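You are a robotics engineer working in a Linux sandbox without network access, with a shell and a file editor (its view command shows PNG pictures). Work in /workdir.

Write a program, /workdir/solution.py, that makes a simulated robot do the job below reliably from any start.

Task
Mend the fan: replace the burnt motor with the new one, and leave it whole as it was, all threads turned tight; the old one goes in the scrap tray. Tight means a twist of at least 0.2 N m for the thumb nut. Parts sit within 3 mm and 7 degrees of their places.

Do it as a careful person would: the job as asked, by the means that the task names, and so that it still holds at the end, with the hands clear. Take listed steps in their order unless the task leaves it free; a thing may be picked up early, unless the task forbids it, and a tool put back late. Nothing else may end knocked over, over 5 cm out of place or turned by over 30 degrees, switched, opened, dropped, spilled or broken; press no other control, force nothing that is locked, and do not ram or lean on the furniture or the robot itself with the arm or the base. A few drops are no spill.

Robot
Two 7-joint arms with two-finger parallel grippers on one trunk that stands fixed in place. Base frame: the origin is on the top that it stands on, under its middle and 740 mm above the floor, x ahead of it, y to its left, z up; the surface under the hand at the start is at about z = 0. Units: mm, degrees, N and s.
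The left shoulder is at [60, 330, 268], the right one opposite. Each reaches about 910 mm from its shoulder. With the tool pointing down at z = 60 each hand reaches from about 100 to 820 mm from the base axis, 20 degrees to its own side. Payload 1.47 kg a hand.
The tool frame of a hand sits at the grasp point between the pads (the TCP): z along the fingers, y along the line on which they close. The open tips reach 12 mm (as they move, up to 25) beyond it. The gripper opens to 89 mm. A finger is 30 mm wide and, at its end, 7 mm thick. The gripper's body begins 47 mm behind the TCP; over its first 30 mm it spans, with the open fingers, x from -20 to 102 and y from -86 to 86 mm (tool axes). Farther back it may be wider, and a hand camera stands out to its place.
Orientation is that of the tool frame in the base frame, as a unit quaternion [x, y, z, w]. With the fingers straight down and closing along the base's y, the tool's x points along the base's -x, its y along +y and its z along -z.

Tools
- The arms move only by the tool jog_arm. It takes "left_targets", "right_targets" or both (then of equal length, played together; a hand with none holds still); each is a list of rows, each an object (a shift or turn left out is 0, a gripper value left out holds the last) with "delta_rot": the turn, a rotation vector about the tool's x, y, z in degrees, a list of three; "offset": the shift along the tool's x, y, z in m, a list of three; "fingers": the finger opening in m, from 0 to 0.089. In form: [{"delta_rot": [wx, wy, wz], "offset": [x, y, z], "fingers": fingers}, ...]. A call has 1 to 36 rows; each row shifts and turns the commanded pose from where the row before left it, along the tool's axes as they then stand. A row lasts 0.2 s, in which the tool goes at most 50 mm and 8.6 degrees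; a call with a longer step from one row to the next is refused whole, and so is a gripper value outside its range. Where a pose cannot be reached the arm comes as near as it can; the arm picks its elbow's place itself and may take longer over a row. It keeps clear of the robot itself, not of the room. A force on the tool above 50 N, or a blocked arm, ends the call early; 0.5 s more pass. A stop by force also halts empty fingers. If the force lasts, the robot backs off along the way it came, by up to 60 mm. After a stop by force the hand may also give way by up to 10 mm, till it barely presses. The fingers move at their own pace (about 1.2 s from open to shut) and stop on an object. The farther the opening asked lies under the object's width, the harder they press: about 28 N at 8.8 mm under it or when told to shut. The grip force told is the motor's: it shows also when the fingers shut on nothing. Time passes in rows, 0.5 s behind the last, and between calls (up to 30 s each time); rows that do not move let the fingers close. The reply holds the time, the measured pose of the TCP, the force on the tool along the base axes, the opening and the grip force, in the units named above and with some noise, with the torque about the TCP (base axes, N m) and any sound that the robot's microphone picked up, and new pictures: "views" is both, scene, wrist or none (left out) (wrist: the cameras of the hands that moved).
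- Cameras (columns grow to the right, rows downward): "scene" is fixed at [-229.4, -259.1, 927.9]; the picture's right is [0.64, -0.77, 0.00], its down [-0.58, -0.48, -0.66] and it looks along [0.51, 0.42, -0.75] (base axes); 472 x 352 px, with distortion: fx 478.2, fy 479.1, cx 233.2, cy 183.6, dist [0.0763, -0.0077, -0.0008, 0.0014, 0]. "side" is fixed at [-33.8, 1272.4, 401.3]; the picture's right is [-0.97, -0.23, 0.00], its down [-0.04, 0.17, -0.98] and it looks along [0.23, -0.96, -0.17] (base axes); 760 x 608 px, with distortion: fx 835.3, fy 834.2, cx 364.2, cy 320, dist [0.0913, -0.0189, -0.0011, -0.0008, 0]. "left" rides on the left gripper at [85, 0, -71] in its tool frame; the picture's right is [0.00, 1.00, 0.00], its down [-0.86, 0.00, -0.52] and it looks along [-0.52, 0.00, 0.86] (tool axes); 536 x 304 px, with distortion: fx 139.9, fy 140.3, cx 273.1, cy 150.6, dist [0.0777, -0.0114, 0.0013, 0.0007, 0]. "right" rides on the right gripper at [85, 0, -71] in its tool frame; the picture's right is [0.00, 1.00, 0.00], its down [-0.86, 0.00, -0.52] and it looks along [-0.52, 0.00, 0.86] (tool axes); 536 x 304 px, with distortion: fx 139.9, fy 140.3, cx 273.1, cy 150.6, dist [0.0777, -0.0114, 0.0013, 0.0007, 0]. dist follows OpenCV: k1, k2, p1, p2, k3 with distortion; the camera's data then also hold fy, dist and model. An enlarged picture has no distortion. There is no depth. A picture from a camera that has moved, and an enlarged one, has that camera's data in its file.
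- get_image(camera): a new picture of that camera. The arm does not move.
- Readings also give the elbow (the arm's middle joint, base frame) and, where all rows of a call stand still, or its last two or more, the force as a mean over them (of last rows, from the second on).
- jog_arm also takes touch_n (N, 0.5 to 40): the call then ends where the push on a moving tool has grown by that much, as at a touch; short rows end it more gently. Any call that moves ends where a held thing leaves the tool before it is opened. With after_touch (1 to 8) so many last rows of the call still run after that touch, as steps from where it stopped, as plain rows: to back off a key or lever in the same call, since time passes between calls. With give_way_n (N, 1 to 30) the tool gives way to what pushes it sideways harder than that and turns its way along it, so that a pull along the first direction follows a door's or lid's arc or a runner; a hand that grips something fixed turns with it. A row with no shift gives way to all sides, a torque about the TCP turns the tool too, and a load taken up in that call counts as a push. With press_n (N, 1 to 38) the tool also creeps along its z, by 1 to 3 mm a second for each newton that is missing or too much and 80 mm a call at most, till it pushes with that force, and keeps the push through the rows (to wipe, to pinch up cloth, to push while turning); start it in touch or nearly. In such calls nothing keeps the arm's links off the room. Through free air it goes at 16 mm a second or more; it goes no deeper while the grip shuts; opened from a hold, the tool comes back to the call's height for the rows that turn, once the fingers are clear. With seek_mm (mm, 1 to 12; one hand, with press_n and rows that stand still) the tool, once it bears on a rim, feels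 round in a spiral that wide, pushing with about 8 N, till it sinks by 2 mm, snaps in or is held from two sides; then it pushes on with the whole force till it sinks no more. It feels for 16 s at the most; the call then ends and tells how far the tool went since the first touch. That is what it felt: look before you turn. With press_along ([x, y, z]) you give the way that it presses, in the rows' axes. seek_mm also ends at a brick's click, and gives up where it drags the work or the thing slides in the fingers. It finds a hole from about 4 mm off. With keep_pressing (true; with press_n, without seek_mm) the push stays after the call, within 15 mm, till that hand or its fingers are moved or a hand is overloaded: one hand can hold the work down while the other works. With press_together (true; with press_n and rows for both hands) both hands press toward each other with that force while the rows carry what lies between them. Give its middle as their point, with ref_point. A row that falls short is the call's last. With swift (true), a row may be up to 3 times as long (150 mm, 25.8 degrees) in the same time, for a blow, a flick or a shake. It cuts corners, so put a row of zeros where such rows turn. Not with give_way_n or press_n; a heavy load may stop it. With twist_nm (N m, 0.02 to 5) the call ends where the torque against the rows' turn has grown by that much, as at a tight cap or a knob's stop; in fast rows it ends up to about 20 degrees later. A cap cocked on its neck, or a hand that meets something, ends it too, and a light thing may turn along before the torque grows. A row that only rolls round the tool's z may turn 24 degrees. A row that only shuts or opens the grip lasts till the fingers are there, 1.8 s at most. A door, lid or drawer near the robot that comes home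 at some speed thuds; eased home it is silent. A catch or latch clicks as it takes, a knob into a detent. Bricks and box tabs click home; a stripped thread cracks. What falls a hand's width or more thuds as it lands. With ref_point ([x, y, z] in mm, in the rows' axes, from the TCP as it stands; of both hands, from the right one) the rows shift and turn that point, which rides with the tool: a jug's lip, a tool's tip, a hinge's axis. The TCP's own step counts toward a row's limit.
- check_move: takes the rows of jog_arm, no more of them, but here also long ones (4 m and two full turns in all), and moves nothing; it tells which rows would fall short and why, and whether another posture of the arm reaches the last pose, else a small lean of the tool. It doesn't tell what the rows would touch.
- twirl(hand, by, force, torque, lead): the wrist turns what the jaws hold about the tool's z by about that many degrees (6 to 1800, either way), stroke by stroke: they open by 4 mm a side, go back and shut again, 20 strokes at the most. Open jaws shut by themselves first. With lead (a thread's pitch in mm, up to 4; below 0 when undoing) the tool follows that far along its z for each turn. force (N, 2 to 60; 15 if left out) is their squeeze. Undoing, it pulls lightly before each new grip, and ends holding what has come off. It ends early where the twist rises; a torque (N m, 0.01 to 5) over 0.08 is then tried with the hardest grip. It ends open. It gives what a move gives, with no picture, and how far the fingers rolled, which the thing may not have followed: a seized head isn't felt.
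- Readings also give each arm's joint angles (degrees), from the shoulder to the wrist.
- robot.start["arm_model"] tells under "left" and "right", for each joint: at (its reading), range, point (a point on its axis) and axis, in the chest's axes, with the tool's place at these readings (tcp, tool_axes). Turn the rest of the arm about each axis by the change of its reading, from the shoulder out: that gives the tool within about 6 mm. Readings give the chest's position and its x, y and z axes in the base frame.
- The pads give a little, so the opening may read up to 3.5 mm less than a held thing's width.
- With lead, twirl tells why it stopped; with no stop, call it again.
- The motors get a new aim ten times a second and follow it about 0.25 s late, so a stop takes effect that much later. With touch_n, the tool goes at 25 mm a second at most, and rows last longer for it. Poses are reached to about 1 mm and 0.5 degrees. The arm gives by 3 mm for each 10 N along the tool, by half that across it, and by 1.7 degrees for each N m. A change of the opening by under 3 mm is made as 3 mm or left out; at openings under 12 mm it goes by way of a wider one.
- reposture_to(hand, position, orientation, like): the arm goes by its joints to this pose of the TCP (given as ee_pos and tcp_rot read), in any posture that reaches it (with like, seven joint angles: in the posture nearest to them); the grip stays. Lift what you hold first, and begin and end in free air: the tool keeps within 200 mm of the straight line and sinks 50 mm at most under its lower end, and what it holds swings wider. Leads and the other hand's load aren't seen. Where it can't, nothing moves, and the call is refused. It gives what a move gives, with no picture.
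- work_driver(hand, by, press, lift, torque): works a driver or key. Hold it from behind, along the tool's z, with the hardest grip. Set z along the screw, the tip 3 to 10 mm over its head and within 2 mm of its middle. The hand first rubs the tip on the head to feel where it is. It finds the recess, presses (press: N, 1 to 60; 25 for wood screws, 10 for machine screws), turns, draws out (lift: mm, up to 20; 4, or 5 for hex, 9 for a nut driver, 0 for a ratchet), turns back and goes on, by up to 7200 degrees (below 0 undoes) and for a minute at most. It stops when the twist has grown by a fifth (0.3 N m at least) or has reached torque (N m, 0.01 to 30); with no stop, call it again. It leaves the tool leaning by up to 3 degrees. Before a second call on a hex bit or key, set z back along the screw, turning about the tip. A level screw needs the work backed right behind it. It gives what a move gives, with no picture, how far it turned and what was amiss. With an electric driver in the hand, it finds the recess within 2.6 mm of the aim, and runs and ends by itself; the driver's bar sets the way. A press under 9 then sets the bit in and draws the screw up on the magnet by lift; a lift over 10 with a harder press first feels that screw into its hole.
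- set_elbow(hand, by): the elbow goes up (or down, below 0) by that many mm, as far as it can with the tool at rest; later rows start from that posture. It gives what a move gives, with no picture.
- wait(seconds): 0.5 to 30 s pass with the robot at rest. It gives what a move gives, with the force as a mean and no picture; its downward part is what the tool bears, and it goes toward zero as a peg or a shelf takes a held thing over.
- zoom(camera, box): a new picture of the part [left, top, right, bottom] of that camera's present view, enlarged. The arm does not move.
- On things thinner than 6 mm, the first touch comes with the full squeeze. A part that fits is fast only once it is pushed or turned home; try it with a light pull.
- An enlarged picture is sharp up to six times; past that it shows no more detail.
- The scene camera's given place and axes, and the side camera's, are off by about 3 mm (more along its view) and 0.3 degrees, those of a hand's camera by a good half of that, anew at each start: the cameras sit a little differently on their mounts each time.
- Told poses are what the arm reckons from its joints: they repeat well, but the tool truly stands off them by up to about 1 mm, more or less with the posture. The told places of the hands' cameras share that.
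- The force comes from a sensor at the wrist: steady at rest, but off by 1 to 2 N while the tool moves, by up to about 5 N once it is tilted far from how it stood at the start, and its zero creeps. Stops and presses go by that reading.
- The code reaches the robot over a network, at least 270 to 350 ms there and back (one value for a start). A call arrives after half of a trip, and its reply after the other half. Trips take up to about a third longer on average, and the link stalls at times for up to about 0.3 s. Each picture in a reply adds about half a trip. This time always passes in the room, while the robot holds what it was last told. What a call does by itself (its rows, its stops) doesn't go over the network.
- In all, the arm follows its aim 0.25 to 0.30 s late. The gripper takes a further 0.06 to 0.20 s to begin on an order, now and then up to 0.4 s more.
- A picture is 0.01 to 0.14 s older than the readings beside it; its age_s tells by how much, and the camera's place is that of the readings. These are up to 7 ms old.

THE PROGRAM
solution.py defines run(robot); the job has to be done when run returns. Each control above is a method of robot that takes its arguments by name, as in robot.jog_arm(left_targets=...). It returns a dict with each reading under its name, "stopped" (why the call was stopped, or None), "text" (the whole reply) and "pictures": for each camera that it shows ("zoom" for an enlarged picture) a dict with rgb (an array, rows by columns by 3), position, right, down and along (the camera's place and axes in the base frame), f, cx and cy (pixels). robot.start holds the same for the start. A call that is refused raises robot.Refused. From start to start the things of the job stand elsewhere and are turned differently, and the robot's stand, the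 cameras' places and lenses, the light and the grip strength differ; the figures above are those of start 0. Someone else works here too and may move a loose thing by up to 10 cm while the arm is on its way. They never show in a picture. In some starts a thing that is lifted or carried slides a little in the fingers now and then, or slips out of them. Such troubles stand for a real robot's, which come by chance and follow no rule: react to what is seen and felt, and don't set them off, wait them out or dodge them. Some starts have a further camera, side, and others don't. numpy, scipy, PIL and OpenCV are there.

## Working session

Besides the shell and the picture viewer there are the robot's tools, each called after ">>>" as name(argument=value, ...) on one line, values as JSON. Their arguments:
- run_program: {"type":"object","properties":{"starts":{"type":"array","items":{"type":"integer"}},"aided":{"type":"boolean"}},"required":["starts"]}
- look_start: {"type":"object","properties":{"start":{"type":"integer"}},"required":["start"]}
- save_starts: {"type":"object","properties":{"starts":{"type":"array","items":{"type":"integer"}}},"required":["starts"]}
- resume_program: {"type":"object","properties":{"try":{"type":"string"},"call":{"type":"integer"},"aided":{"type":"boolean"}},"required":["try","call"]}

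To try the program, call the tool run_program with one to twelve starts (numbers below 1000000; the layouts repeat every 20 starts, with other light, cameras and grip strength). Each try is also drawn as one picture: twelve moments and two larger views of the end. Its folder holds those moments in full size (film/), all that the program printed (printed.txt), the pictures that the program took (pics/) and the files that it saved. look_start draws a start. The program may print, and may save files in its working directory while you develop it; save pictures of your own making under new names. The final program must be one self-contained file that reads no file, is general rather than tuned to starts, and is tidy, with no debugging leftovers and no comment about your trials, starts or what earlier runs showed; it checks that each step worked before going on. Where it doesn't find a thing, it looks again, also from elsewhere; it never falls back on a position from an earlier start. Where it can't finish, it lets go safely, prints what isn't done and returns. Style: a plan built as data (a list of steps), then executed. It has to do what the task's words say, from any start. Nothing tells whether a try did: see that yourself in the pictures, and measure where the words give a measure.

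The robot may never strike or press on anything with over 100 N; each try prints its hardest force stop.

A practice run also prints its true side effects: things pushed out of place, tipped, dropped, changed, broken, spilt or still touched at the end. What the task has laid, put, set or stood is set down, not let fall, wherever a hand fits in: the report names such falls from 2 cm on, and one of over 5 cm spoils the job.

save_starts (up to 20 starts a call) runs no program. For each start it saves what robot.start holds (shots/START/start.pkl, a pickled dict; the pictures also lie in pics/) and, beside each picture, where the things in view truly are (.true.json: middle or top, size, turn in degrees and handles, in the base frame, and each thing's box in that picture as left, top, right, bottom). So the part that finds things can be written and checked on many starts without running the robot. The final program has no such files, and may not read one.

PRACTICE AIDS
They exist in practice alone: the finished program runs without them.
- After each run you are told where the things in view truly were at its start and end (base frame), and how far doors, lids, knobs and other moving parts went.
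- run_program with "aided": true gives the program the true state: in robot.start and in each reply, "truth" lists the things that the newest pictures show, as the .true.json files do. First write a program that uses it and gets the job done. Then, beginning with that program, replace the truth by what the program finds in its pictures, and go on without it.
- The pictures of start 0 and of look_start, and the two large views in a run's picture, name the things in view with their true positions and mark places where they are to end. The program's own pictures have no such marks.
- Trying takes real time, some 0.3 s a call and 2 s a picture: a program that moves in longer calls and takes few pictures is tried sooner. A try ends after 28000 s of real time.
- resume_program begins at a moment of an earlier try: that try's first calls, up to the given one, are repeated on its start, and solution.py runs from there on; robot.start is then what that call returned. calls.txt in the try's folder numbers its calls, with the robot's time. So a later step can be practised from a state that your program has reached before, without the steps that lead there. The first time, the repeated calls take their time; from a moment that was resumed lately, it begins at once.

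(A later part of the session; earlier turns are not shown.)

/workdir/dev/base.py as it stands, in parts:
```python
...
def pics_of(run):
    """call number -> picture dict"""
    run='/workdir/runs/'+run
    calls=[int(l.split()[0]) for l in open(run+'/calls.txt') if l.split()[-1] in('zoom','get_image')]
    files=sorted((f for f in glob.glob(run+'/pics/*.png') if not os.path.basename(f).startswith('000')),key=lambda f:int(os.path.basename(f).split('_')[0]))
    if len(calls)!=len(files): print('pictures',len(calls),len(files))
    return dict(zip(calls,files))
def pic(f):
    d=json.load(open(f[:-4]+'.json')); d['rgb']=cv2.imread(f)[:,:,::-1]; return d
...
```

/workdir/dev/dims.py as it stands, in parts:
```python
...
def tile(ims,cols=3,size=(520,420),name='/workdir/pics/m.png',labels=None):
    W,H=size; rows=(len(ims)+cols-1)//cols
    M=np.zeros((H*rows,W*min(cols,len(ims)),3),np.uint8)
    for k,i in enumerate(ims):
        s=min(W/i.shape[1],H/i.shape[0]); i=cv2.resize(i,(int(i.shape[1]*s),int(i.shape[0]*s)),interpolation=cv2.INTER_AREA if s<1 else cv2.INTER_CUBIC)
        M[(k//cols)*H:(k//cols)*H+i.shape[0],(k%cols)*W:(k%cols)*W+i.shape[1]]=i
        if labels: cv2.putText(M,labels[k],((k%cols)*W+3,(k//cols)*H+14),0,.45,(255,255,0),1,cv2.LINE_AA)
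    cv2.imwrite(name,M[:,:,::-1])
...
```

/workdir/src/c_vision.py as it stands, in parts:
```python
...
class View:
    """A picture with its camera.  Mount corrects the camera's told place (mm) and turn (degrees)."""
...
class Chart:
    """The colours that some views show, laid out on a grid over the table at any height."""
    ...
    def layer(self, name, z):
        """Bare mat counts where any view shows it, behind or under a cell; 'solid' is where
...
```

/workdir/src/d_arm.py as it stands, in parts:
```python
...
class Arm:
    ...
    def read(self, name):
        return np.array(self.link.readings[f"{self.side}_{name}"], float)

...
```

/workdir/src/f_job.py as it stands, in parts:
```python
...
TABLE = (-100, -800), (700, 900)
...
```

>>> run_program(starts=[0,1,2,5,9,14,16,17,18,19], aided=true)

```text
start 0: the program ran to its end; ended at 1693 s after 507 calls; force stops 0; side effects: none; picture: runs/021_start0/film.png
truly, at the start (base frame, mm): new motor middle [321.0, 282.0, 41.0], turned -164.0 degrees; motor bridge middle [180.0, 110.0, 46.0], turned -90.0 degrees; fan wheel middle [181.0, 109.0, 86.0], turned -90.0 degrees; thumb nut middle [180.0, 164.0, 60.0], turned -90.0 degrees; thumb nut middle [180.0, 56.0, 60.0], turned -90.0 degrees; fan guard middle [180.0, 110.0, 112.0], turned -90.0 degrees; burnt motor middle [194.0, 110.0, 47.0], turned -90.0 degrees; leaflet middle [503.0, 170.0, 133.0], turned -97.0 degrees; fan frame middle [180.0, 110.0, 53.0], turned -90.0 degrees
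truly, at the end (base frame, mm): new motor middle [197.0, 107.0, 47.0], turned -99.0 degrees; motor bridge middle [184.0, 108.0, 46.0], turned -99.0 degrees; fan wheel middle [184.0, 108.0, 86.0], turned -98.0 degrees; thumb nut middle [192.0, 162.0, 60.0], turned -107.0 degrees; thumb nut middle [176.0, 55.0, 60.0], turned -113.0 degrees; fan guard middle [184.0, 109.0, 112.0], turned -98.0 degrees; burnt motor middle [253.0, -251.0, 45.0], turned -90.0 degrees; scrap top [240.0, -250.0, 4.0], turned -90.0 degrees; scrap tray middle [240.0, -250.0, 18.0], turned -90.0 degrees
Beginning a step again: reposture_to was refused: it found no way there; nothing moved
the new motor does not sit in its place
Beginning a step again: the grommet does not go into its place
Beginning a step again: the frame has been moved
The fan is mended.

start 1: the program ran to its end; ended at 125 s after 65 calls; force stops 0; side effects: ef guard is still touched; picture: runs/021_start1/film.png
truly, at the start (base frame, mm): new motor middle [194.0, 308.0, 41.0], turned -5.0 degrees; motor bridge middle [180.0, 160.0, 46.0], turned -90.0 degrees; fan wheel middle [181.0, 159.0, 86.0], turned -90.0 degrees; thumb nut middle [180.0, 214.0, 60.0], turned -90.0 degrees; thumb nut middle [180.0, 106.0, 60.0], turned -90.0 degrees; fan guard middle [180.0, 160.0, 112.0], turned -90.0 degrees; burnt motor middle [194.0, 160.0, 47.0], turned -90.0 degrees; scrap top [240.0, -200.0, 4.0], turned -90.0 degrees; leaflet middle [427.0, 118.0, 133.0], turned -102.0 degrees
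truly, at the end (base frame, mm): new motor middle [194.0, 308.0, 41.0], turned -5.0 degrees; grommet middle [180.0, 162.0, 45.0], turned -90.0 degrees; motor bridge middle [180.0, 162.0, 46.0], turned -90.0 degrees; fan wheel middle [180.0, 160.0, 86.0], turned -90.0 degrees; thumb nut middle [179.0, 216.0, 60.0], turned -90.0 degrees; thumb nut middle [180.0, 108.0, 60.0], turned -90.0 degrees; fan guard middle [324.0, 590.0, 356.0], turned 155.0 degrees; burnt motor middle [193.0, 162.0, 47.0], turned -90.0 degrees; scrap top [240.0, -200.0, 4.0], turned -90.0 degrees; fan frame middle [180.0, 162.0, 53.0], turned -90.0 degrees; leaflet middle [427.0, 118.0, 133.0], turned -102.0 degrees; scrap tray middle [240.0, -200.0, 18.0], turned -90.0 degrees
Beginning a step again: the right arm was stopped: stopped (right hand): the arm was blocked; the commanded pose is now the measured one
Beginning a step again: the right arm was stopped: stopped (right hand): the arm was blocked (forearm on something outside); the commanded pose is now the measured one
Beginning a step again: the right arm was stopped: stopped (right hand): the arm was blocked (forearm on something outside); the commanded pose is now the measured one
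Beginning a step again: the right arm was stopped: stopped (right hand): the arm was blocked (forearm on something outside); the commanded pose is now the measured one
Beginning a step again: the right arm was stopped: stopped (right hand): the arm was blocked (forearm on something outside); the commanded pose is now the measured one
Beginning a step again: the right arm was stopped: stopped (right hand): the arm was blocked (forearm on something outside); the commanded pose is now the measured one
Giving up: the right arm was stopped: stopped (right hand): the arm was blocked (forearm on something outside); the commanded pose is now the measured one
While drawing back: the right arm was stopped: stopped (right hand): the arm was blocked (forearm on something outside); the commanded pose is now the measured one
While drawing back: the right arm was stopped: stopped (right hand): the arm was blocked (forearm on something outside); the commanded pose is now the measured one
Not done: take off guard; note yaw wheel; take off wheel; note layout burnt motor, bridge, first nut, second nut; unscrew first nut; unscrew second nut; take off bridge; take off grommet; scrap burnt motor; put in new motor; put in grommet; put in bridge; screw on first nut; screw on second nut; put in wheel; snap on guard; clear hands

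start 2: the program ran to its end; ended at 939 s after 236 calls; force stops 0; side effects: none; picture: runs/021_start2/film.png
truly, at the start (base frame, mm): new motor middle [26.0, 137.0, 41.0], turned 157.0 degrees; motor bridge middle [180.0, 10.0, 46.0], turned -90.0 degrees; fan wheel middle [181.0, 9.0, 86.0], turned -90.0 degrees; thumb nut middle [180.0, 64.0, 60.0], turned -90.0 degrees; fan guard middle [180.0, 10.0, 112.0], turned -90.0 degrees; burnt motor middle [194.0, 10.0, 47.0], turned -90.0 degrees; scrap top [240.0, -350.0, 4.0], turned -90.0 degrees; leaflet middle [394.0, 52.0, 133.0], turned -92.0 degrees; scrap tray middle [240.0, -350.0, 18.0], turned -90.0 degrees; fan frame middle [180.0, 10.0, 53.0], turned -90.0 degrees
truly, at the end (base frame, mm): new motor middle [26.0, 137.0, 41.0], turned 157.0 degrees; grommet middle [237.0, 205.0, 7.0], turned -45.0 degrees; motor bridge middle [489.0, 457.0, 6.0], turned -90.0 degrees; fan wheel middle [174.0, -175.0, 16.0], turned -90.0 degrees; thumb nut middle [468.0, 330.0, 9.0], turned 81.0 degrees; thumb nut middle [215.0, 141.0, 9.0], turned 39.0 degrees; fan guard middle [341.0, 394.0, 14.0], turned -90.0 degrees; burnt motor middle [241.0, -338.0, 45.0], turned 0.0 degrees; scrap top [240.0, -350.0, 4.0], turned -90.0 degrees; scrap tray middle [240.0, -350.0, 18.0], turned -90.0 degrees
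Beginning a step again: the frame has been moved
Beginning a step again: the leaflet has been moved
Beginning a step again: reposture_to was refused: it found no way there; nothing moved
Beginning a step again: reposture_to was refused: it found no way there; nothing moved
Beginning a step again: reposture_to was refused: it found no way there; nothing moved
Beginning a step again: reposture_to was refused: it found no way there; nothing moved
Beginning a step again: reposture_to was refused: it found no way there; nothing moved
Beginning a step again: reposture_to was refused: it found no way there; nothing moved
Beginning a step again: reposture_to was refused: it found no way there; nothing moved
Giving up: reposture_to was refused: it found no way there; nothing moved
Not done: put in new motor; put in grommet; put in bridge; screw on first nut; screw on second nut; put in wheel; snap on guard; clear hands

start 5: the program ran to its end; ended at 110 s after 60 calls; force stops 1, the hardest at 166 N; side effects: ef guard is still touched; picture: runs/021_start5/film.png
truly, at the start (base frame, mm): new motor middle [189.0, 411.0, 41.0], turned -147.0 degrees; grommet middle [180.0, 160.0, 45.0], turned -90.0 degrees; motor bridge middle [180.0, 160.0, 46.0], turned -90.0 degrees; fan wheel middle [181.0, 159.0, 86.0], turned -90.0 degrees; thumb nut middle [180.0, 214.0, 60.0], turned -90.0 degrees; thumb nut middle [180.0, 106.0, 60.0], turned -90.0 degrees; fan guard middle [180.0, 160.0, 112.0], turned -90.0 degrees; burnt motor middle [194.0, 160.0, 47.0], turned -90.0 degrees; scrap top [240.0, -200.0, 4.0], turned -90.0 degrees; leaflet middle [436.0, 35.0, 133.0], turned -91.0 degrees; fan frame middle [180.0, 160.0, 53.0], turned -90.0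 degrees; scrap tray middle [240.0, -200.0, 18.0], turned -90.0 degrees
truly, at the end (base frame, mm): new motor middle [189.0, 411.0, 41.0], turned -147.0 degrees; grommet middle [180.0, 161.0, 45.0], turned -90.0 degrees; motor bridge middle [180.0, 161.0, 46.0], turned -90.0 degrees; fan wheel middle [180.0, 160.0, 86.0], turned -90.0 degrees; thumb nut middle [179.0, 215.0, 60.0], turned -90.0 degrees; thumb nut middle [180.0, 107.0, 60.0], turned -90.0 degrees; fan guard middle [323.0, 589.0, 354.0], turned 125.0 degrees; burnt motor middle [193.0, 161.0, 47.0], turned -90.0 degrees; scrap top [240.0, -200.0, 4.0], turned -90.0 degrees; scrap tray middle [240.0, -200.0, 18.0], turned -90.0 degrees
Beginning a step again: the right arm was stopped: stopped (right hand): the force on the tool passed its limit at 166 N (the readings are from after the stop); the commanded pose is now the measured one
Beginning a step again: the right arm was stopped: stopped (right hand): the arm was blocked (forearm on something outside); the commanded pose is now the measured one
Beginning a step again: the right arm was stopped: stopped (right hand): the arm was blocked (forearm on something outside); the commanded pose is now the measured one
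Beginning a step again: the right arm was stopped: stopped (right hand): the arm was blocked; the commanded pose is now the measured one
Beginning a step again: the right arm was stopped: stopped (right hand): the arm was blocked (forearm on something outside); the commanded pose is now the measured one
Beginning a step again: the right arm was stopped: stopped (right hand): the arm was blocked (forearm on something outside); the commanded pose is now the measured one
Giving up: the right arm was stopped: stopped (right hand): the arm was blocked (forearm on something outside); the commanded pose is now the measured one
While drawing back: the right arm was stopped: stopped (right hand): the arm was blocked (forearm on something outside); the commanded pose is now the measured one
While drawing back: the right arm was stopped: stopped (right hand): the arm was blocked (forearm on something outside); the commanded pose is now the measured one
Not done: take off guard; note yaw wheel; take off wheel; note layout burnt motor, bridge, first nut, second nut; unscrew first nut; unscrew second nut; take off bridge; take off grommet; scrap burnt motor; put in new motor; put in grommet; put in bridge; screw on first nut; screw on second nut; put in wheel; snap on guard; clear hands

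start 9: the program ran to its end; ended at 1577 s after 640 calls; force stops 0; side effects: none; picture: runs/021_start9/film.png
truly, at the start (base frame, mm): new motor middle [323.0, 91.0, 41.0], turned -40.0 degrees; grommet middle [180.0, 60.0, 45.0], turned -90.0 degrees; motor bridge middle [180.0, 60.0, 46.0], turned -90.0 degrees; fan wheel middle [181.0, 59.0, 86.0], turned -90.0 degrees; thumb nut middle [180.0, 114.0, 60.0], turned -90.0 degrees; thumb nut middle [180.0, 6.0, 60.0], turned -90.0 degrees; fan guard middle [180.0, 60.0, 112.0], turned -90.0 degrees; burnt motor middle [194.0, 60.0, 47.0], turned -90.0 degrees; scrap top [240.0, -300.0, 4.0], turned -90.0 degrees; leaflet middle [518.0, 110.0, 133.0], turned -89.0 degrees; scrap tray middle [240.0, -300.0, 18.0], turned -90.0 degrees; fan frame middle [180.0, 60.0, 53.0], turned -90.0 degrees
truly, at the end (base frame, mm): new motor middle [194.0, 64.0, 47.0], turned -95.0 degrees; grommet middle [180.0, 65.0, 45.0], turned -94.0 degrees; motor bridge middle [181.0, 65.0, 46.0], turned -94.0 degrees; fan wheel middle [193.0, -118.0, 16.0], turned 91.0 degrees; thumb nut middle [319.0, 28.0, 9.0], turned 140.0 degrees; thumb nut middle [176.0, 11.0, 60.0], turned 64.0 degrees; fan guard middle [342.0, 386.0, 14.0], turned -45.0 degrees; burnt motor middle [253.0, -299.0, 45.0], turned -90.0 degrees; scrap top [240.0, -300.0, 4.0], turned -90.0 degrees; scrap tray middle [240.0, -300.0, 18.0], turned -90.0 degrees
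Beginning a step again: reposture_to was refused: it found no way there; nothing moved
Beginning a step again: reposture_to was refused: it found no way there; nothing moved
Beginning a step again: reposture_to was refused: it found no way there; nothing moved
Beginning a step again: reposture_to was refused: it found no way there; nothing moved
Beginning a step again: reposture_to was refused: it found no way there; nothing moved
Beginning a step again: reposture_to was refused: it found no way there; nothing moved
Beginning a step again: reposture_to was refused: it found no way there; nothing moved
Beginning a step again: reposture_to was refused: it found no way there; nothing moved
Beginning a step again: reposture_to was refused: it found no way there; nothing moved
Beginning a step again: reposture_to was refused: it found no way there; nothing moved
Beginning a step again: reposture_to was refused: it found no way there; nothing moved
Beginning a step again: the new motor does not go into its place
Beginning a step again: the new motor does not go into its place
Beginning a step again: the new motor does not go into its place
Beginning a step again: the new motor does not go into its place
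Beginning a step again: the grommet does not go into its place
Beginning a step again: reposture_to was refused: it found no way there; nothing moved
Beginning a step again: reposture_to was refused: it found no way there; nothing moved
Beginning a step again: reposture_to was refused: it found no way there; nothing moved
Beginning a step again: reposture_to was refused: it found no way there; nothing moved
Beginning a step again: reposture_to was refused: it found no way there; nothing moved
Beginning a step again: reposture_to was refused: it found no way there; nothing moved
Giving up: reposture_to was refused: it found no way there; nothing moved
Not done: screw on second nut; put in wheel; snap on guard; clear hands

start 14: the program ran to its end; ended at 205 s after 116 calls; force stops 0; side effects: none; picture: runs/021_start14/film.png
truly, at the start (base frame, mm): new motor middle [72.0, 138.0, 41.0], turned -161.0 degrees; grommet middle [180.0, -140.0, 45.0], turned -90.0 degrees; motor bridge middle [180.0, -140.0, 46.0], turned -90.0 degrees; fan wheel middle [181.0, -141.0, 86.0], turned -90.0 degrees; thumb nut middle [180.0, -86.0, 60.0], turned -90.0 degrees; thumb nut middle [180.0, -194.0, 60.0], turned -90.0 degrees; fan guard middle [180.0, -140.0, 112.0], turned -90.0 degrees; burnt motor middle [194.0, -140.0, 47.0], turned -90.0 degrees; scrap top [240.0, -500.0, 4.0], turned -90.0 degrees; leaflet middle [435.0, -94.0, 133.0], turned -102.0 degrees; scrap tray middle [240.0, -500.0, 18.0], turned -90.0 degrees; fan frame middle [180.0, -140.0, 53.0], turned -90.0 degrees
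truly, at the end (base frame, mm): new motor middle [72.0, 138.0, 41.0], turned -161.0 degrees; grommet middle [179.0, -143.0, 45.0], turned -90.0 degrees; motor bridge middle [179.0, -143.0, 46.0], turned -91.0 degrees; fan wheel middle [403.0, 222.0, 16.0], turned -161.0 degrees; thumb nut middle [179.0, -89.0, 60.0], turned -91.0 degrees; thumb nut middle [178.0, -197.0, 60.0], turned -91.0 degrees; fan guard middle [236.0, 119.0, 14.0], turned -90.0 degrees; burnt motor middle [192.0, -143.0, 47.0], turned -90.0 degrees; scrap top [240.0, -500.0, 4.0], turned -90.0 degrees; scrap tray middle [240.0, -500.0, 18.0], turned -90.0 degrees
Beginning a step again: reposture_to was refused: it found no way there; nothing moved
Beginning a step again: reposture_to was refused: it found no way there; nothing moved
Beginning a step again: reposture_to was refused: it found no way there; nothing moved
Beginning a step again: reposture_to was refused: it found no way there; nothing moved
Beginning a step again: reposture_to was refused: it found no way there; nothing moved
Beginning a step again: reposture_to was refused: it found no way there; nothing moved
Beginning a step again: reposture_to was refused: it found no way there; nothing moved
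Giving up: reposture_to was refused: it found no way there; nothing moved
Not done: unscrew first nut; unscrew second nut; take off bridge; take off grommet; scrap burnt motor; put in new motor; put in grommet; put in bridge; screw on first nut; screw on second nut; put in wheel; snap on guard; clear hands

start 16: the program ran to its end; ended at 1069 s after 453 calls; force stops 0; side effects: ef grommet is still touched; picture: runs/021_start16/film.png
truly, at the start (base frame, mm): new motor middle [295.0, 269.0, 41.0], turned -140.0 degrees; grommet middle [180.0, 110.0, 45.0], turned -90.0 degrees; motor bridge middle [180.0, 110.0, 46.0], turned -90.0 degrees; fan wheel middle [181.0, 109.0, 86.0], turned -90.0 degrees; thumb nut middle [180.0, 164.0, 60.0], turned -90.0 degrees; thumb nut middle [180.0, 56.0, 60.0], turned -90.0 degrees; fan guard middle [180.0, 110.0, 112.0], turned -90.0 degrees; burnt motor middle [194.0, 110.0, 47.0], turned -90.0 degrees; scrap top [240.0, -250.0, 4.0], turned -90.0 degrees; leaflet middle [518.0, 142.0, 133.0], turned -87.0 degrees; fan frame middle [180.0, 110.0, 53.0], turned -90.0 degrees
truly, at the end (base frame, mm): new motor middle [190.0, 110.0, 47.0], turned -90.0 degrees; grommet middle [427.0, -387.0, 360.0], turned 75.0 degrees; motor bridge middle [363.0, -155.0, 6.0], turned -90.0 degrees; fan wheel middle [257.0, -72.0, 16.0], turned -162.0 degrees; thumb nut middle [321.0, 55.0, 9.0], turned 96.0 degrees; thumb nut middle [320.0, 118.0, 9.0], turned -51.0 degrees; fan guard middle [340.0, 433.0, 14.0], turned -45.0 degrees; burnt motor middle [254.0, -251.0, 45.0], turned -90.0 degrees; scrap top [240.0, -250.0, 4.0], turned -90.0 degrees; scrap tray middle [240.0, -250.0, 18.0], turned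 -90.0 degrees
Beginning a step again: the new motor does not go into its place
Beginning a step again: the grommet slipped out of the fingers
Beginning a step again: the grommet is not to be found
Beginning a step again: the grommet lies askew in the fingers
Beginning a step again: the grommet slipped out of the fingers
Beginning a step again: the grommet is not to be found
Beginning a step again: no hand can get at the grommet
Giving up: no hand can get at the grommet
Not done: put in grommet; put in bridge; screw on first nut; screw on second nut; put in wheel; snap on guard; clear hands

start 17: the program ran to its end; ended at 1253 s after 563 calls; force stops 0; side effects: none; picture: runs/021_start17/film.png
truly, at the start (base frame, mm): new motor middle [193.0, 243.0, 41.0], turned 66.0 degrees; grommet middle [180.0, 10.0, 45.0], turned -90.0 degrees; motor bridge middle [180.0, 10.0, 46.0], turned -90.0 degrees; fan wheel middle [181.0, 9.0, 86.0], turned -90.0 degrees; thumb nut middle [180.0, 64.0, 60.0], turned -90.0 degrees; thumb nut middle [180.0, -44.0, 60.0], turned -90.0 degrees; fan guard middle [180.0, 10.0, 112.0], turned -90.0 degrees; burnt motor middle [194.0, 10.0, 47.0], turned -90.0 degrees; scrap top [240.0, -350.0, 4.0], turned -90.0 degrees; leaflet middle [437.0, -81.0, 133.0], turned -92.0 degrees; fan frame middle [180.0, 10.0, 53.0], turned -90.0 degrees; scrap tray middle [240.0, -350.0, 18.0], turned -90.0 degrees
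truly, at the end (base frame, mm): new motor middle [193.0, 10.0, 47.0], turned -90.0 degrees; grommet middle [227.0, -294.0, 16.0], turned 7.0 degrees; motor bridge middle [342.0, 394.0, 6.0], turned 0.0 degrees; fan wheel middle [174.0, -175.0, 16.0], turned -90.0 degrees; thumb nut middle [468.0, 205.0, 9.0], turned -84.0 degrees; thumb nut middle [278.0, -132.0, 9.0], turned 109.0 degrees; fan guard middle [341.0, 246.0, 14.0], turned -90.0 degrees; burnt motor middle [241.0, -337.0, 45.0], turned 0.0 degrees; scrap top [240.0, -350.0, 4.0], turned -90.0 degrees; scrap tray middle [240.0, -350.0, 18.0], turned -90.0 degrees
Beginning a step again: reposture_to was refused: it found no way there; nothing moved
Beginning a step again: the grommet slipped out of the fingers
Beginning a step again: the grommet is not to be found
Beginning a step again: the grommet is not to be found
Beginning a step again: the grommet has been moved
Beginning a step again: the grommet slipped out of the fingers
Beginning a step again: the grommet is not to be found
Giving up: the grommet is not to be found
Not done: put in grommet; put in bridge; screw on first nut; screw on second nut; put in wheel; snap on guard; clear hands

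start 18: the program ran to its end; ended at 929 s after 245 calls; force stops 0; side effects: none; picture: runs/021_start18/film.png
truly, at the start (base frame, mm): new motor middle [59.0, 213.0, 41.0], turned -141.0 degrees; grommet middle [180.0, 10.0, 45.0], turned -90.0 degrees; motor bridge middle [180.0, 10.0, 46.0], turned -90.0 degrees; fan wheel middle [181.0, 9.0, 86.0], turned -90.0 degrees; thumb nut middle [180.0, 64.0, 60.0], turned -90.0 degrees; thumb nut middle [180.0, -44.0, 60.0], turned -90.0 degrees; fan guard middle [180.0, 10.0, 112.0], turned -90.0 degrees; burnt motor middle [194.0, 10.0, 47.0], turned -90.0 degrees; scrap top [240.0, -350.0, 4.0], turned -90.0 degrees; leaflet middle [493.0, -66.0, 133.0], turned -83.0 degrees; scrap tray middle [240.0, -350.0, 18.0], turned -90.0 degrees; fan frame middle [180.0, 10.0, 53.0], turned -90.0 degrees
truly, at the end (base frame, mm): new motor middle [59.0, 213.0, 41.0], turned -141.0 degrees; grommet middle [278.0, -113.0, 7.0], turned -135.0 degrees; motor bridge middle [446.0, 286.0, 6.0], turned -45.0 degrees; fan wheel middle [173.0, -178.0, 16.0], turned -161.0 degrees; thumb nut middle [322.0, -49.0, 9.0], turned -129.0 degrees; thumb nut middle [328.0, 15.0, 9.0], turned -90.0 degrees; fan guard middle [321.0, 224.0, 14.0], turned -45.0 degrees; burnt motor middle [241.0, -339.0, 45.0], turned 0.0 degrees; scrap top [240.0, -350.0, 4.0], turned -90.0 degrees; scrap tray middle [240.0, -350.0, 18.0], turned -90.0 degrees
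Beginning a step again: the first nut has not come off: it turns too hard, or the strokes slip, at about 0.45 N m
Beginning a step again: the frame has been moved
Beginning a step again: reposture_to was refused: it found no way there; nothing moved
Beginning a step again: reposture_to was refused: it found no way there; nothing moved
Beginning a step again: reposture_to was refused: it found no way there; nothing moved
Beginning a step again: reposture_to was refused: it found no way there; nothing moved
Beginning a step again: reposture_to was refused: it found no way there; nothing moved
Beginning a step again: reposture_to was refused: it found no way there; nothing moved
Beginning a step again: reposture_to was refused: it found no way there; nothing moved
Giving up: reposture_to was refused: it found no way there; nothing moved
Not done: put in new motor; put in grommet; put in bridge; screw on first nut; screw on second nut; put in wheel; snap on guard; clear hands

start 19: the program ran to its end; ended at 410 s after 124 calls; force stops 0; side effects: ef nut1 is still touched; picture: runs/021_start19/film.png
truly, at the start (base frame, mm): new motor middle [144.0, 159.0, 41.0], turned -75.0 degrees; grommet middle [180.0, -40.0, 45.0], turned -90.0 degrees; motor bridge middle [180.0, -40.0, 46.0], turned -90.0 degrees; fan wheel middle [181.0, -41.0, 86.0], turned -90.0 degrees; thumb nut middle [180.0, 14.0, 60.0], turned -90.0 degrees; thumb nut middle [180.0, -94.0, 60.0], turned -90.0 degrees; fan guard middle [180.0, -40.0, 112.0], turned -90.0 degrees; burnt motor middle [193.0, -40.0, 47.0], turned -90.0 degrees; scrap top [240.0, -400.0, 4.0], turned -90.0 degrees; leaflet middle [398.0, 3.0, 133.0], turned -92.0 degrees; scrap tray middle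 [240.0, -400.0, 18.0], turned -90.0 degrees; fan frame middle [180.0, -40.0, 53.0], turned -90.0 degrees
truly, at the end (base frame, mm): new motor middle [144.0, 159.0, 41.0], turned -75.0 degrees; grommet middle [179.0, -41.0, 45.0], turned -90.0 degrees; motor bridge middle [179.0, -41.0, 46.0], turned -90.0 degrees; fan wheel middle [428.0, -500.0, 16.0], turned 40.0 degrees; thumb nut middle [180.0, 13.0, 60.0], turned -90.0 degrees; thumb nut middle [406.0, 460.0, 358.0], turned -4.0 degrees; fan guard middle [426.0, -332.0, 14.0], turned -93.0 degrees; burnt motor middle [193.0, -41.0, 47.0], turned -90.0 degrees; scrap top [240.0, -400.0, 4.0], turned -90.0 degrees; scrap tray middle [240.0, -400.0, 18.0], turned -90.0 degrees
Beginning a step again: reposture_to was refused: it found no way there; nothing moved
Beginning a step again: reposture_to was refused: it found no way there; nothing moved
Beginning a step again: reposture_to was refused: it found no way there; nothing moved
Beginning a step again: reposture_to was refused: it found no way there; nothing moved
Beginning a step again: reposture_to was refused: it found no way there; nothing moved
Beginning a step again: reposture_to was refused: it found no way there; nothing moved
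Giving up: reposture_to was refused: it found no way there; nothing moved
While drawing back: reposture_to was refused: it found no way there; nothing moved
Not done: unscrew first nut; unscrew second nut; take off bridge; take off grommet; scrap burnt motor; put in new motor; put in grommet; put in bridge; screw on first nut; screw on second nut; put in wheel; snap on guard; clear hands
```

```bash
cd /workdir && cat > lg.sh <<'EOF'
#!/bin/bash
# usage: lg.sh RUN FROMCALL TOCALL [width]
awk -v a=$2 -v b=$3 '{ if (match($0,/^  \[[0-9]+\]/)) n=substr($0,4,RLENGTH-4)+0; if (n>=a && n<=b) print }' /workdir/runs/$1/log.txt | sed -e 's/  */ /g' -e 's/\[ /[/g' -e 's/ \]/]/g' -e "s/{'touch_n': /{T/" -e 's/ tilt 0$//' -e 's/stopped in row \([0-9]*\) ([a-z]* hand):/@\1/' | cut -c1-${4:-200}
EOF
chmod +x lg.sh; for s in 1 5; do echo START $s; grep -n "stopped (" runs/021_start$s/log.txt | head -1 | cut -c1-20;  done; ./lg.sh 021_start5 1 4;  ./lg.sh 021_start5 44 54 230; ./lg.sh 021_start1 52 58 230; grep -h LIKE runs/021_*/log.txt | wc -l;  grep -h repo runs/021_*/log.txt | wc -l; grep -h LIKE runs/021_*/log.txt | sed -e 's/  */ /g' | cut -c1-170 | head -20
```

```text
START 1
34:  [27] t=52 r rep
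START 5
57:  [51] t=94 r rep
 [1] t=1 l jog_2 p=[361.6 419.7 379.6] y180 l0.1 F=[-0.3 -0.3 -0.2] w=88.8 g=0.1 j=[-36 -32 13 120 7 91 156] 
 [2] t=2 r jog_2 p=[387.4 54.7 379.5] y180 l0.0 F=[0.1 -0.1 -0.4] w=88.8 g=0.1 j=[46 7 4 84 0 89 -130] 
 [3] t=6 l repo p=[427.5 375. 379.9] y11 l0.1 F=[-0.1 0. 0.] w=88.8 g=0.0 j=[-24 -21 13 112 5 88 0] 
 [4] t=10 r repo p=[426.7 -375. 380.3] y-11 l0.4 F=[0.3 -0.2 0.1] w=88.8 g=0.1 j=[-4 -20 -2 112 0 88 5] 
 search ['LEAFLET'] [(0.78, [437.0, 37.0], -3), (0.64, [344.0, -587.0], -90), (0.62, [110.0, -128.0], -141)]
 search ['TRAY'] [(0.76, [242.0, -203.0], 177), (0.35, [251.0, -107.0], 177), (0.29, [242.0, -299.0], 3)]
 fit confirm #7 tray s=0.65 like=0.56 [240.3 -201.2 0.] y179.9 d=[-1.7 1.8 0.] [0. 0. 2.9]
 search ['FRAME'] [(0.89, [182.0, 160.0], 0), (0.74, [227.0, -200.0], 0), (0.51, [449.0, -98.0], 0)]
 fit confirm #8 frame s=0.69 like=0.70 [181.7 159.8 0.] y-0.1 d=[-0.3 -0.2 0.] [0. 0. -0.1]
 search ['NEW_MOTOR'] [(0.68, [191.0, 406.0], -48), (0.49, [383.0, -758.0], 0), (0.44, [332.0, -752.0], 77)]
 fit confirm #9 new motor s=0.86 like=0.72 [181.4 421.4 0.] y-56.7 d=[-9.6 15.4 0.] [0. 0. -8.3] ERR [-0. -1.3 0.] 0.3
== calibrate ['frame'] call 9 real 16 cpu 2
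 [44] t=81 l jog_15 p=[179.2 160.2 159.2] y-150 l0.2 F=[0. 0.1 -0.8] w=31.5 g=28.1 j=[9 -72 42 167 40 82 -132] heard: pop
 [45] t=83 l jog_5 {T12} p=[179.1 159.6 170.9] y-150 l0.2 F=[-0.2 0. -0.4] w=31.5 g=28.4 j=[8 -72 40 165 39 84 -132] 
 [46] t=84 l jog_2 p=[179.3 160. 205.8] y-150 l0.2 F=[-0.2 0. -0.6] w=31.5 g=27.8 j=[6 -72 36 160 34 89 -132] 
 [47] t=86 r jog_6 p=[149.3 78.2 42.8] y120 l54.9 F=[-1.1 -0.5 0.9] w=0.0 g=22.5 j=[59 12 2 150 106 47 -158] 
 [48] t=88 r jog_4 p=[170.5 41.7 68.5] y120 l54.9 F=[-1.2 -0.4 1.1] w=0.0 g=22.2 j=[55 4 -2 155 96 50 -154] 
 [49] t=90 r jog_5 p=[173.9 35.8 202.6] y120 l54.7 F=[-1.1 -0.5 0.8] w=0.0 g=23.0 j=[52 -24 -1 157 74 52 -122] 
 [50] t=92 r repo p=[417. -188.5 285.8] y34 l34.8 F=[-0.7 -0.6 0.9] w=0.0 g=22.7 j=[4 -22 -2 135 37 70 -51] 
 [51] t=94 r repo {'LIKE': [-45, -20, 0, 112, 0, 88, 20]} p=[428. -395.7 327.] y-11 l18.4 F=[-0.3 -0.6 0.6] w=0.0 g=22.5 j=[-21 -21 -1 123 18 80 -15] stopped (right hand): the force on the tool passed its limit at 166 N (the readi
!! Beginning a step again: the right arm was stopped: stopped (right hand): the force on the tool passed its limit at 166 N (the readings are from after the stop); the commanded pose is now the measured one
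 [52] t=95 r repo {'LIKE': [-45, -20, 0, 112, 0, 88, 20]} p=[423.3 -400.9 323.2] y-13 l16.7 F=[-0.4 -0.4 0.8] w=0.0 g=22.5 j=[-21 -21 0 123 17 80 -12] stopped (right hand): the arm was blocked (forearm on something outside) the ri
!! Beginning a step again: the right arm was stopped: stopped (right hand): the arm was blocked (forearm on something outside); the commanded pose is now the measured one
 [53] t=97 r repo {'LIKE': [-45, -20, 0, 112, 0, 88, 20]} p=[422. -402. 322.8] y-14 l16.2 F=[-0.1 -0.1 0.5] w=0.0 g=22.5 j=[-22 -21 0 123 16 80 -11] stopped (right hand): the arm was blocked (forearm on something outside) the righ
!! Beginning a step again: the right arm was stopped: stopped (right hand): the arm was blocked (forearm on something outside); the commanded pose is now the measured one
 [54] t=98 r repo {'LIKE': [-45, -20, 0, 112, 0, 88, 20]} p=[421.2 -402.9 322.9] y-15 l16.0 F=[-0.2 -0.3 0.3] w=0.0 g=22.8 j=[-22 -21 0 123 16 80 -10] stopped (right hand): the arm was blocked the right forearm leant on something,
!! Beginning a step again: the right arm was stopped: stopped (right hand): the arm was blocked; the commanded pose is now the measured one
 [52] t=103 l jog_2 p=[180.1 159.3 205.8] y180 l0.2 F=[-0.2 -0.2 -0.5] w=32.1 g=28.0 j=[26 -62 24 162 21 79 -147] 
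 [53] t=105 r jog_6 p=[139.7 84.2 43.6] y-75 l38.1 F=[0.1 0.2 -0.5] w=0.0 g=20.5 j=[79 8 -1 147 120 19 37] 
 [54] t=106 r jog_4 p=[150.5 42.5 68.8] y-75 l38.1 F=[0.4 0.3 -0.4] w=0.0 g=20.2 j=[77 -4 -1 156 110 19 44] 
 [55] t=108 r jog_5 p=[151.8 37.2 204.1] y-75 l38.1 F=[0.4 0.5 -0.4] w=0.0 g=20.9 j=[66 -34 5 162 54 29 103] 
 [56] t=110 r repo {'LIKE': [56, -43, 5, 141, 35, 57, 124]} p=[146.3 48.9 235.3] y-74 l38.9 F=[0.3 0.9 -0.3] w=0.0 g=20.8 j=[65 -35 5 158 50 34 107] stopped (right hand): the arm was blocked (forearm on something outside) the righ
!! Beginning a step again: the right arm was stopped: stopped (right hand): the arm was blocked (forearm on something outside); the commanded pose is now the measured one
 [57] t=111 r repo {'LIKE': [3, -74, -8, 156, 15, 89, 62]} p=[145.8 47.1 233.3] y-74 l38.4 F=[0.3 0.4 -0.5] w=0.0 g=20.6 j=[65 -35 5 158 49 34 107] stopped (right hand): the arm was blocked (forearm on something outside) the right
!! Beginning a step again: the right arm was stopped: stopped (right hand): the arm was blocked (forearm on something outside); the commanded pose is now the measured one
 [58] t=112 r repo {'LIKE': [3, -73, -8, 156, 15, 89, 62]} p=[146.3 45.1 231.7] y-73 l37.9 F=[0.4 0.8 -0.2] w=0.0 g=21.4 j=[65 -35 5 158 48 35 106] stopped (right hand): the arm was blocked (forearm on something outside) the right
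!! Beginning a step again: the right arm was stopped: stopped (right hand): the arm was blocked (forearm on something outside); the commanded pose is now the measured one
90
612
 [38] t=73 r repo {'LIKE': [75, -2, 0, 119, 0, 63, -105]} p=[180. 110.2 230.6] y180 l0.2 F=[ 0. 0.1 -0.1] w=88.9 g=0.2 j=[ 71 -3 4 120 0 63 -105] 
 [82] t=160 r repo {'LIKE': [75, -1, 0, 122, 0, 59, 75]} p=[179.1 108.7 205.2] y0 l0.5 F=[0.1 0. 0.1] w=0.0 g=22.6 j=[ 69 -1 6 122 0 59 75] 
 [85] t=165 r repo {'LIKE': [75, -1, 0, 122, 0, 59, 3]} p=[180.7 109.5 205.3] y72 l0.2 F=[-0.1 0. 0.1] w=0.0 g=22.5 j=[ 68 -1 7 122 0 59 3] 
 [107] t=203 r repo {'LIKE': [60, -1, 15, 122, 0, 59, 74]} p=[180.9 111.6 204.4] y-0 l0.3 F=[ 0.1 -0.1 -0.1] w=29.6 g=0.0 j=[ 56 -1 18 122 0 59 75] 
 [110] t=209 r repo {'LIKE': [73, -11, 0, 132, 0, 58, -48]} p=[180.1 56.3 204.5] y120 l0.1 F=[ 0. 0. -0.1] w=29.6 g=0.1 j=[ 68 -11 5 132 1 58 -48] 
 [134] t=477 r repo {'LIKE': [76, 9, 0, 110, 0, 61, 16]} p=[180.2 165.1 204.7] y60 l0.3 F=[-0.1 -0.2 0.2] w=37.2 g=0.1 j=[ 70 9 7 110 -2 61 17] 
 [147] t=736 r repo {'LIKE': [56, 0, 0, 121, 0, 59, -4]} p=[320.2 51.9 205.1] y60 l0.2 F=[ 0.2 -0.4 -0.8] w=23.9 g=28.5 j=[ 42 0 13 121 0 59 -4] 
 [158] t=754 r repo {'LIKE': [75, -1, 0, 122, 0, 59, -15]} p=[180.2 111.6 204.6] y90 l0.3 F=[ 0.1 -0.5 -0.2] w=37.2 g=0.0 j=[ 50 -1 25 122 0 59 -16] 
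 [169] t=776 r repo {'LIKE': [45, -13, 0, 134, 0, 58, 90]} p=[340.5 -53. 204.6] y-45 l0.3 F=[ 0. -0.3 -0.6] w=34.1 g=28.2 j=[ 40 -13 4 134 1 58 89] 
 [180] t=795 r repo {'LIKE': [75, -1, 0, 122, 0, 59, 74]} p=[178.9 111. 205.2] y1 l0.1 F=[ 0.3 -0.4 -0.4] w=46.3 g=0.0 j=[ 70 -1 5 122 0 59 74] 
 [223] t=879 r repo {'LIKE': [41, 5, 0, 104, 3, 81, -13]} p=[399.2 -18.7 262.2] y54 l10.0 F=[ 0. 0.3 -0.1] w=57.7 g=0.1 j=[ 35 5 6 104 2 81 -12] 
 [236] t=904 r repo {'LIKE': [73, 0, 0, 121, 0, 59, -107]} p=[193.1 110.1 205.3] y-180 l0.2 F=[ 0.2 -0.1 -3.5] w=46.0 g=27.4 j=[ 68 0 5 122 0 59 -107] 
 [269] t=958 r repo {'LIKE': [75, -1, 0, 122, 0, 59, 75]} p=[178. 109.6 204.9] y0 l0.2 F=[-0.1 -0.3 -0.6] w=20.0 g=3.3 j=[ 69 -2 6 123 0 59 75] 
 [316] t=1052 r repo {'LIKE': [75, -1, 0, 122, 0, 59, 75]} p=[178.4 109.4 205.4] y0 l0.2 F=[ 0.1 -0.3 -0.3] w=24.7 g=15.9 j=[ 61 -1 14 122 0 59 74] 
 [362] t=1138 r repo {'LIKE': [75, -1, 0, 122, 0, 59, -15]} p=[177.4 109.7 205.4] y90 l0.2 F=[ 0.1 -0.2 -1. ] w=34.1 g=28.3 j=[ 67 -1 8 122 0 59 -15] 
 [373] t=1159 r repo {'LIKE': [60, 10, 0, 108, 0, 61, -46]} p=[322.2 115.9 204.6] y105 l0.2 F=[ 0. -0.3 0. ] w=46.3 g=0.1 j=[ 54 10 5 108 -1 61 -45] 
 [385] t=1178 r repo {'LIKE': [73, -11, 0, 133, 0, 58, 13]} p=[178.5 55.6 205.1] y60 l0.3 F=[ 0.2 -0.2 -0.7] w=24.7 g=27.4 j=[ 69 -11 3 133 1 58 12] 
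 [410] t=1379 r repo {'LIKE': [56, 0, 0, 121, 0, 59, -4]} p=[321.2 52.4 204.6] y60 l0.0 F=[ 0.3 -0.1 -0.4] w=36.9 g=0.1 j=[ 49 0 6 121 0 59 -4] 
 [459] t=1617 r repo {'LIKE': [74, -1, 0, 122, 0, 59, 11]} p=[185.1 108.5 204.2] y63 l0.3 F=[-0.1 -0.4 -0.7] w=17.9 g=27.6 j=[ 68 -1 6 122 0 59 11] 
 [19] t=35 r repo {'LIKE': [76, 6, 0, 84, 0, 89, 76]} p=[181.4 159. 380.1] y-0 l0.2 F=[ 0.3 -0.1 -0.1] w=88.8 g=0.0 j=[73 6 3 84 0 90 76] 
```

View /workdir/runs/021_start5/film.png

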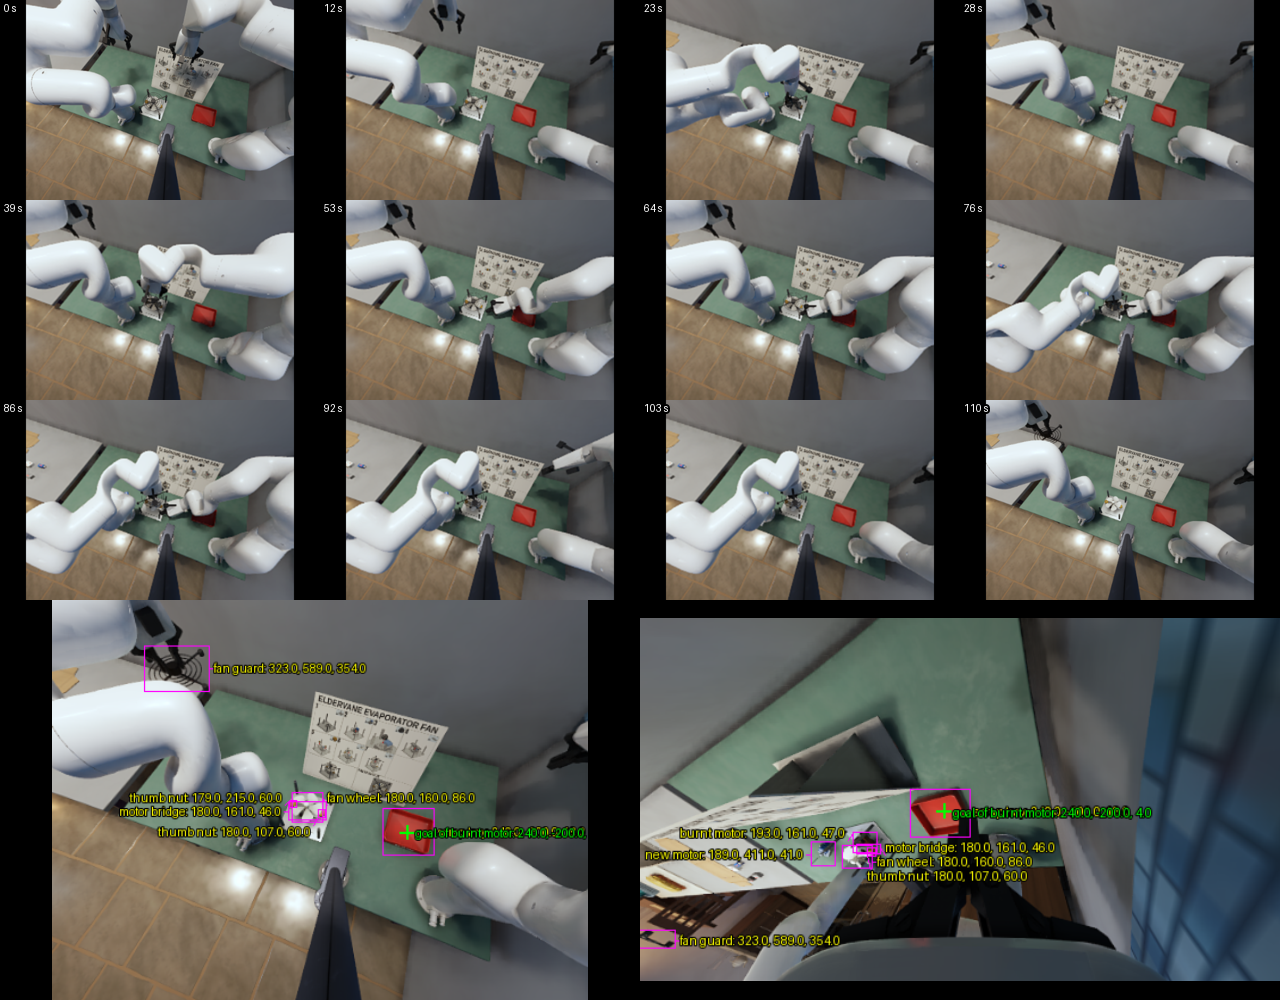

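```bash
cd /workdir && cat > dev/t1.py <<'EOF'
exec(open('/workdir/dev/base.py').read())
ims=[]
for s in (1,5,2):
    P=pics_of(f'021_start{s}'); vs=[View(pic(P[k])) for k in (5,6)]; ch=Chart(vs,*TABLE,3)
    ims+=[v.rgb.astype(np.uint8) for v in vs]+[np.dstack([ch.layer('mat',0)*255]*3).astype(np.uint8)[::-1,::-1]]
tile(ims,3,(536,304))
EOF
python dev/t1.py; for s in 0 2 9 14 17 18 19; do echo START $s; grep -B1 REFUSED runs/021_start$s/log.txt | grep -v '^--\|^!!' | sed -e 's/  */ /g' | cut -c1-130 | head -4; done; head -30 runs/021_start14/calls.txt | tail -3
```

```text
START 0
 fit confirm #20 frame s=0.91 like=0.84 [182. 110.1 0. ] y-0.1 d=[ 1.8 0.1 -0. ] [-0. -0. -0.2] ERR [2. 0.1 0. ] -0.1 tilt 0
 [22] REFUSED reposture_to reposture_to was refused: it found no way there; nothing moved
START 2
 [214] t=902 l jog_8 p=[218. 18.8 205.8] y22 l20.0 F=[ 0.1 0.3 -2.4] w=46.0 g=28.0 j=[ 37 -18 14 139 25 68 60] 
 [215] REFUSED reposture_to reposture_to was refused: it found no way there; nothing moved
 [227] t=930 r repo p=[ 211.6 -172.7 292.2] y14 l6.5 F=[1.6 0.2 0.2] w=0.0 g=20.2 j=[ 13 -56 24 145 14 91 13] 
 [228] REFUSED reposture_to reposture_to was refused: it found no way there; nothing moved
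START 9
 [131] t=584 r jog_5 p=[179.9 117.1 205.1] y-89 l0.7 F=[ 0.1 -0.4 -0.5] w=23.7 g=27.5 j=[ -7 37 95 118 -38 72 -167] 
 [132] REFUSED reposture_to reposture_to was refused: it found no way there; nothing moved
 [133] REFUSED reposture_to reposture_to was refused: it found no way there; nothing moved
 [134] REFUSED reposture_to reposture_to was refused: it found no way there; nothing moved
START 14
== take_off ['wheel'] call 69 real 203 cpu 10
 [70] REFUSED reposture_to reposture_to was refused: it found no way there; nothing moved
== unscrew ['first nut'] call 96 real 259 cpu 12
 [97] REFUSED reposture_to reposture_to was refused: it found no way there; nothing moved
START 17
 [195] t=778 l jog_8 p=[202.7 12.1 205.8] y0 l20.0 F=[-0.2 -1.1 -3.4] w=46.1 g=27.8 j=[ 56 -13 -1 134 17 71 49] 
 [196] REFUSED reposture_to reposture_to was refused: it found no way there; nothing moved
START 18
 [209] t=857 l jog_8 p=[178.8 13.9 205.2] y20 l19.9 F=[-1.2 0.2 -3.1] w=45.9 g=27.5 j=[ 58 -21 0 143 21 65 68] 
 [210] REFUSED reposture_to reposture_to was refused: it found no way there; nothing moved
 [222] t=883 r repo p=[ 228.2 -139.6 291.9] y-42 l12.6 F=[ 0.9 0.4 -0.3] w=0.0 g=23.2 j=[ 36 -55 3 151 12 76 78] 
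 [223] REFUSED reposture_to reposture_to was refused: it found no way there; nothing moved
START 19
 [113] t=400 l jog_5 p=[179.2 -93.6 205.2] y81 l0.6 F=[ 0. 0.8 -0.3] w=23.7 g=28.0 j=[ 52 -5 22 126 2 58 153] 
 [114] REFUSED reposture_to reposture_to was refused: it found no way there; nothing moved
 [115] REFUSED reposture_to reposture_to was refused: it found no way there; nothing moved
 [116] REFUSED reposture_to reposture_to was refused: it found no way there; nothing moved
28 53.7 s zoom
29 56.0 s jog_arm
30 59.1 s jog_arm
```

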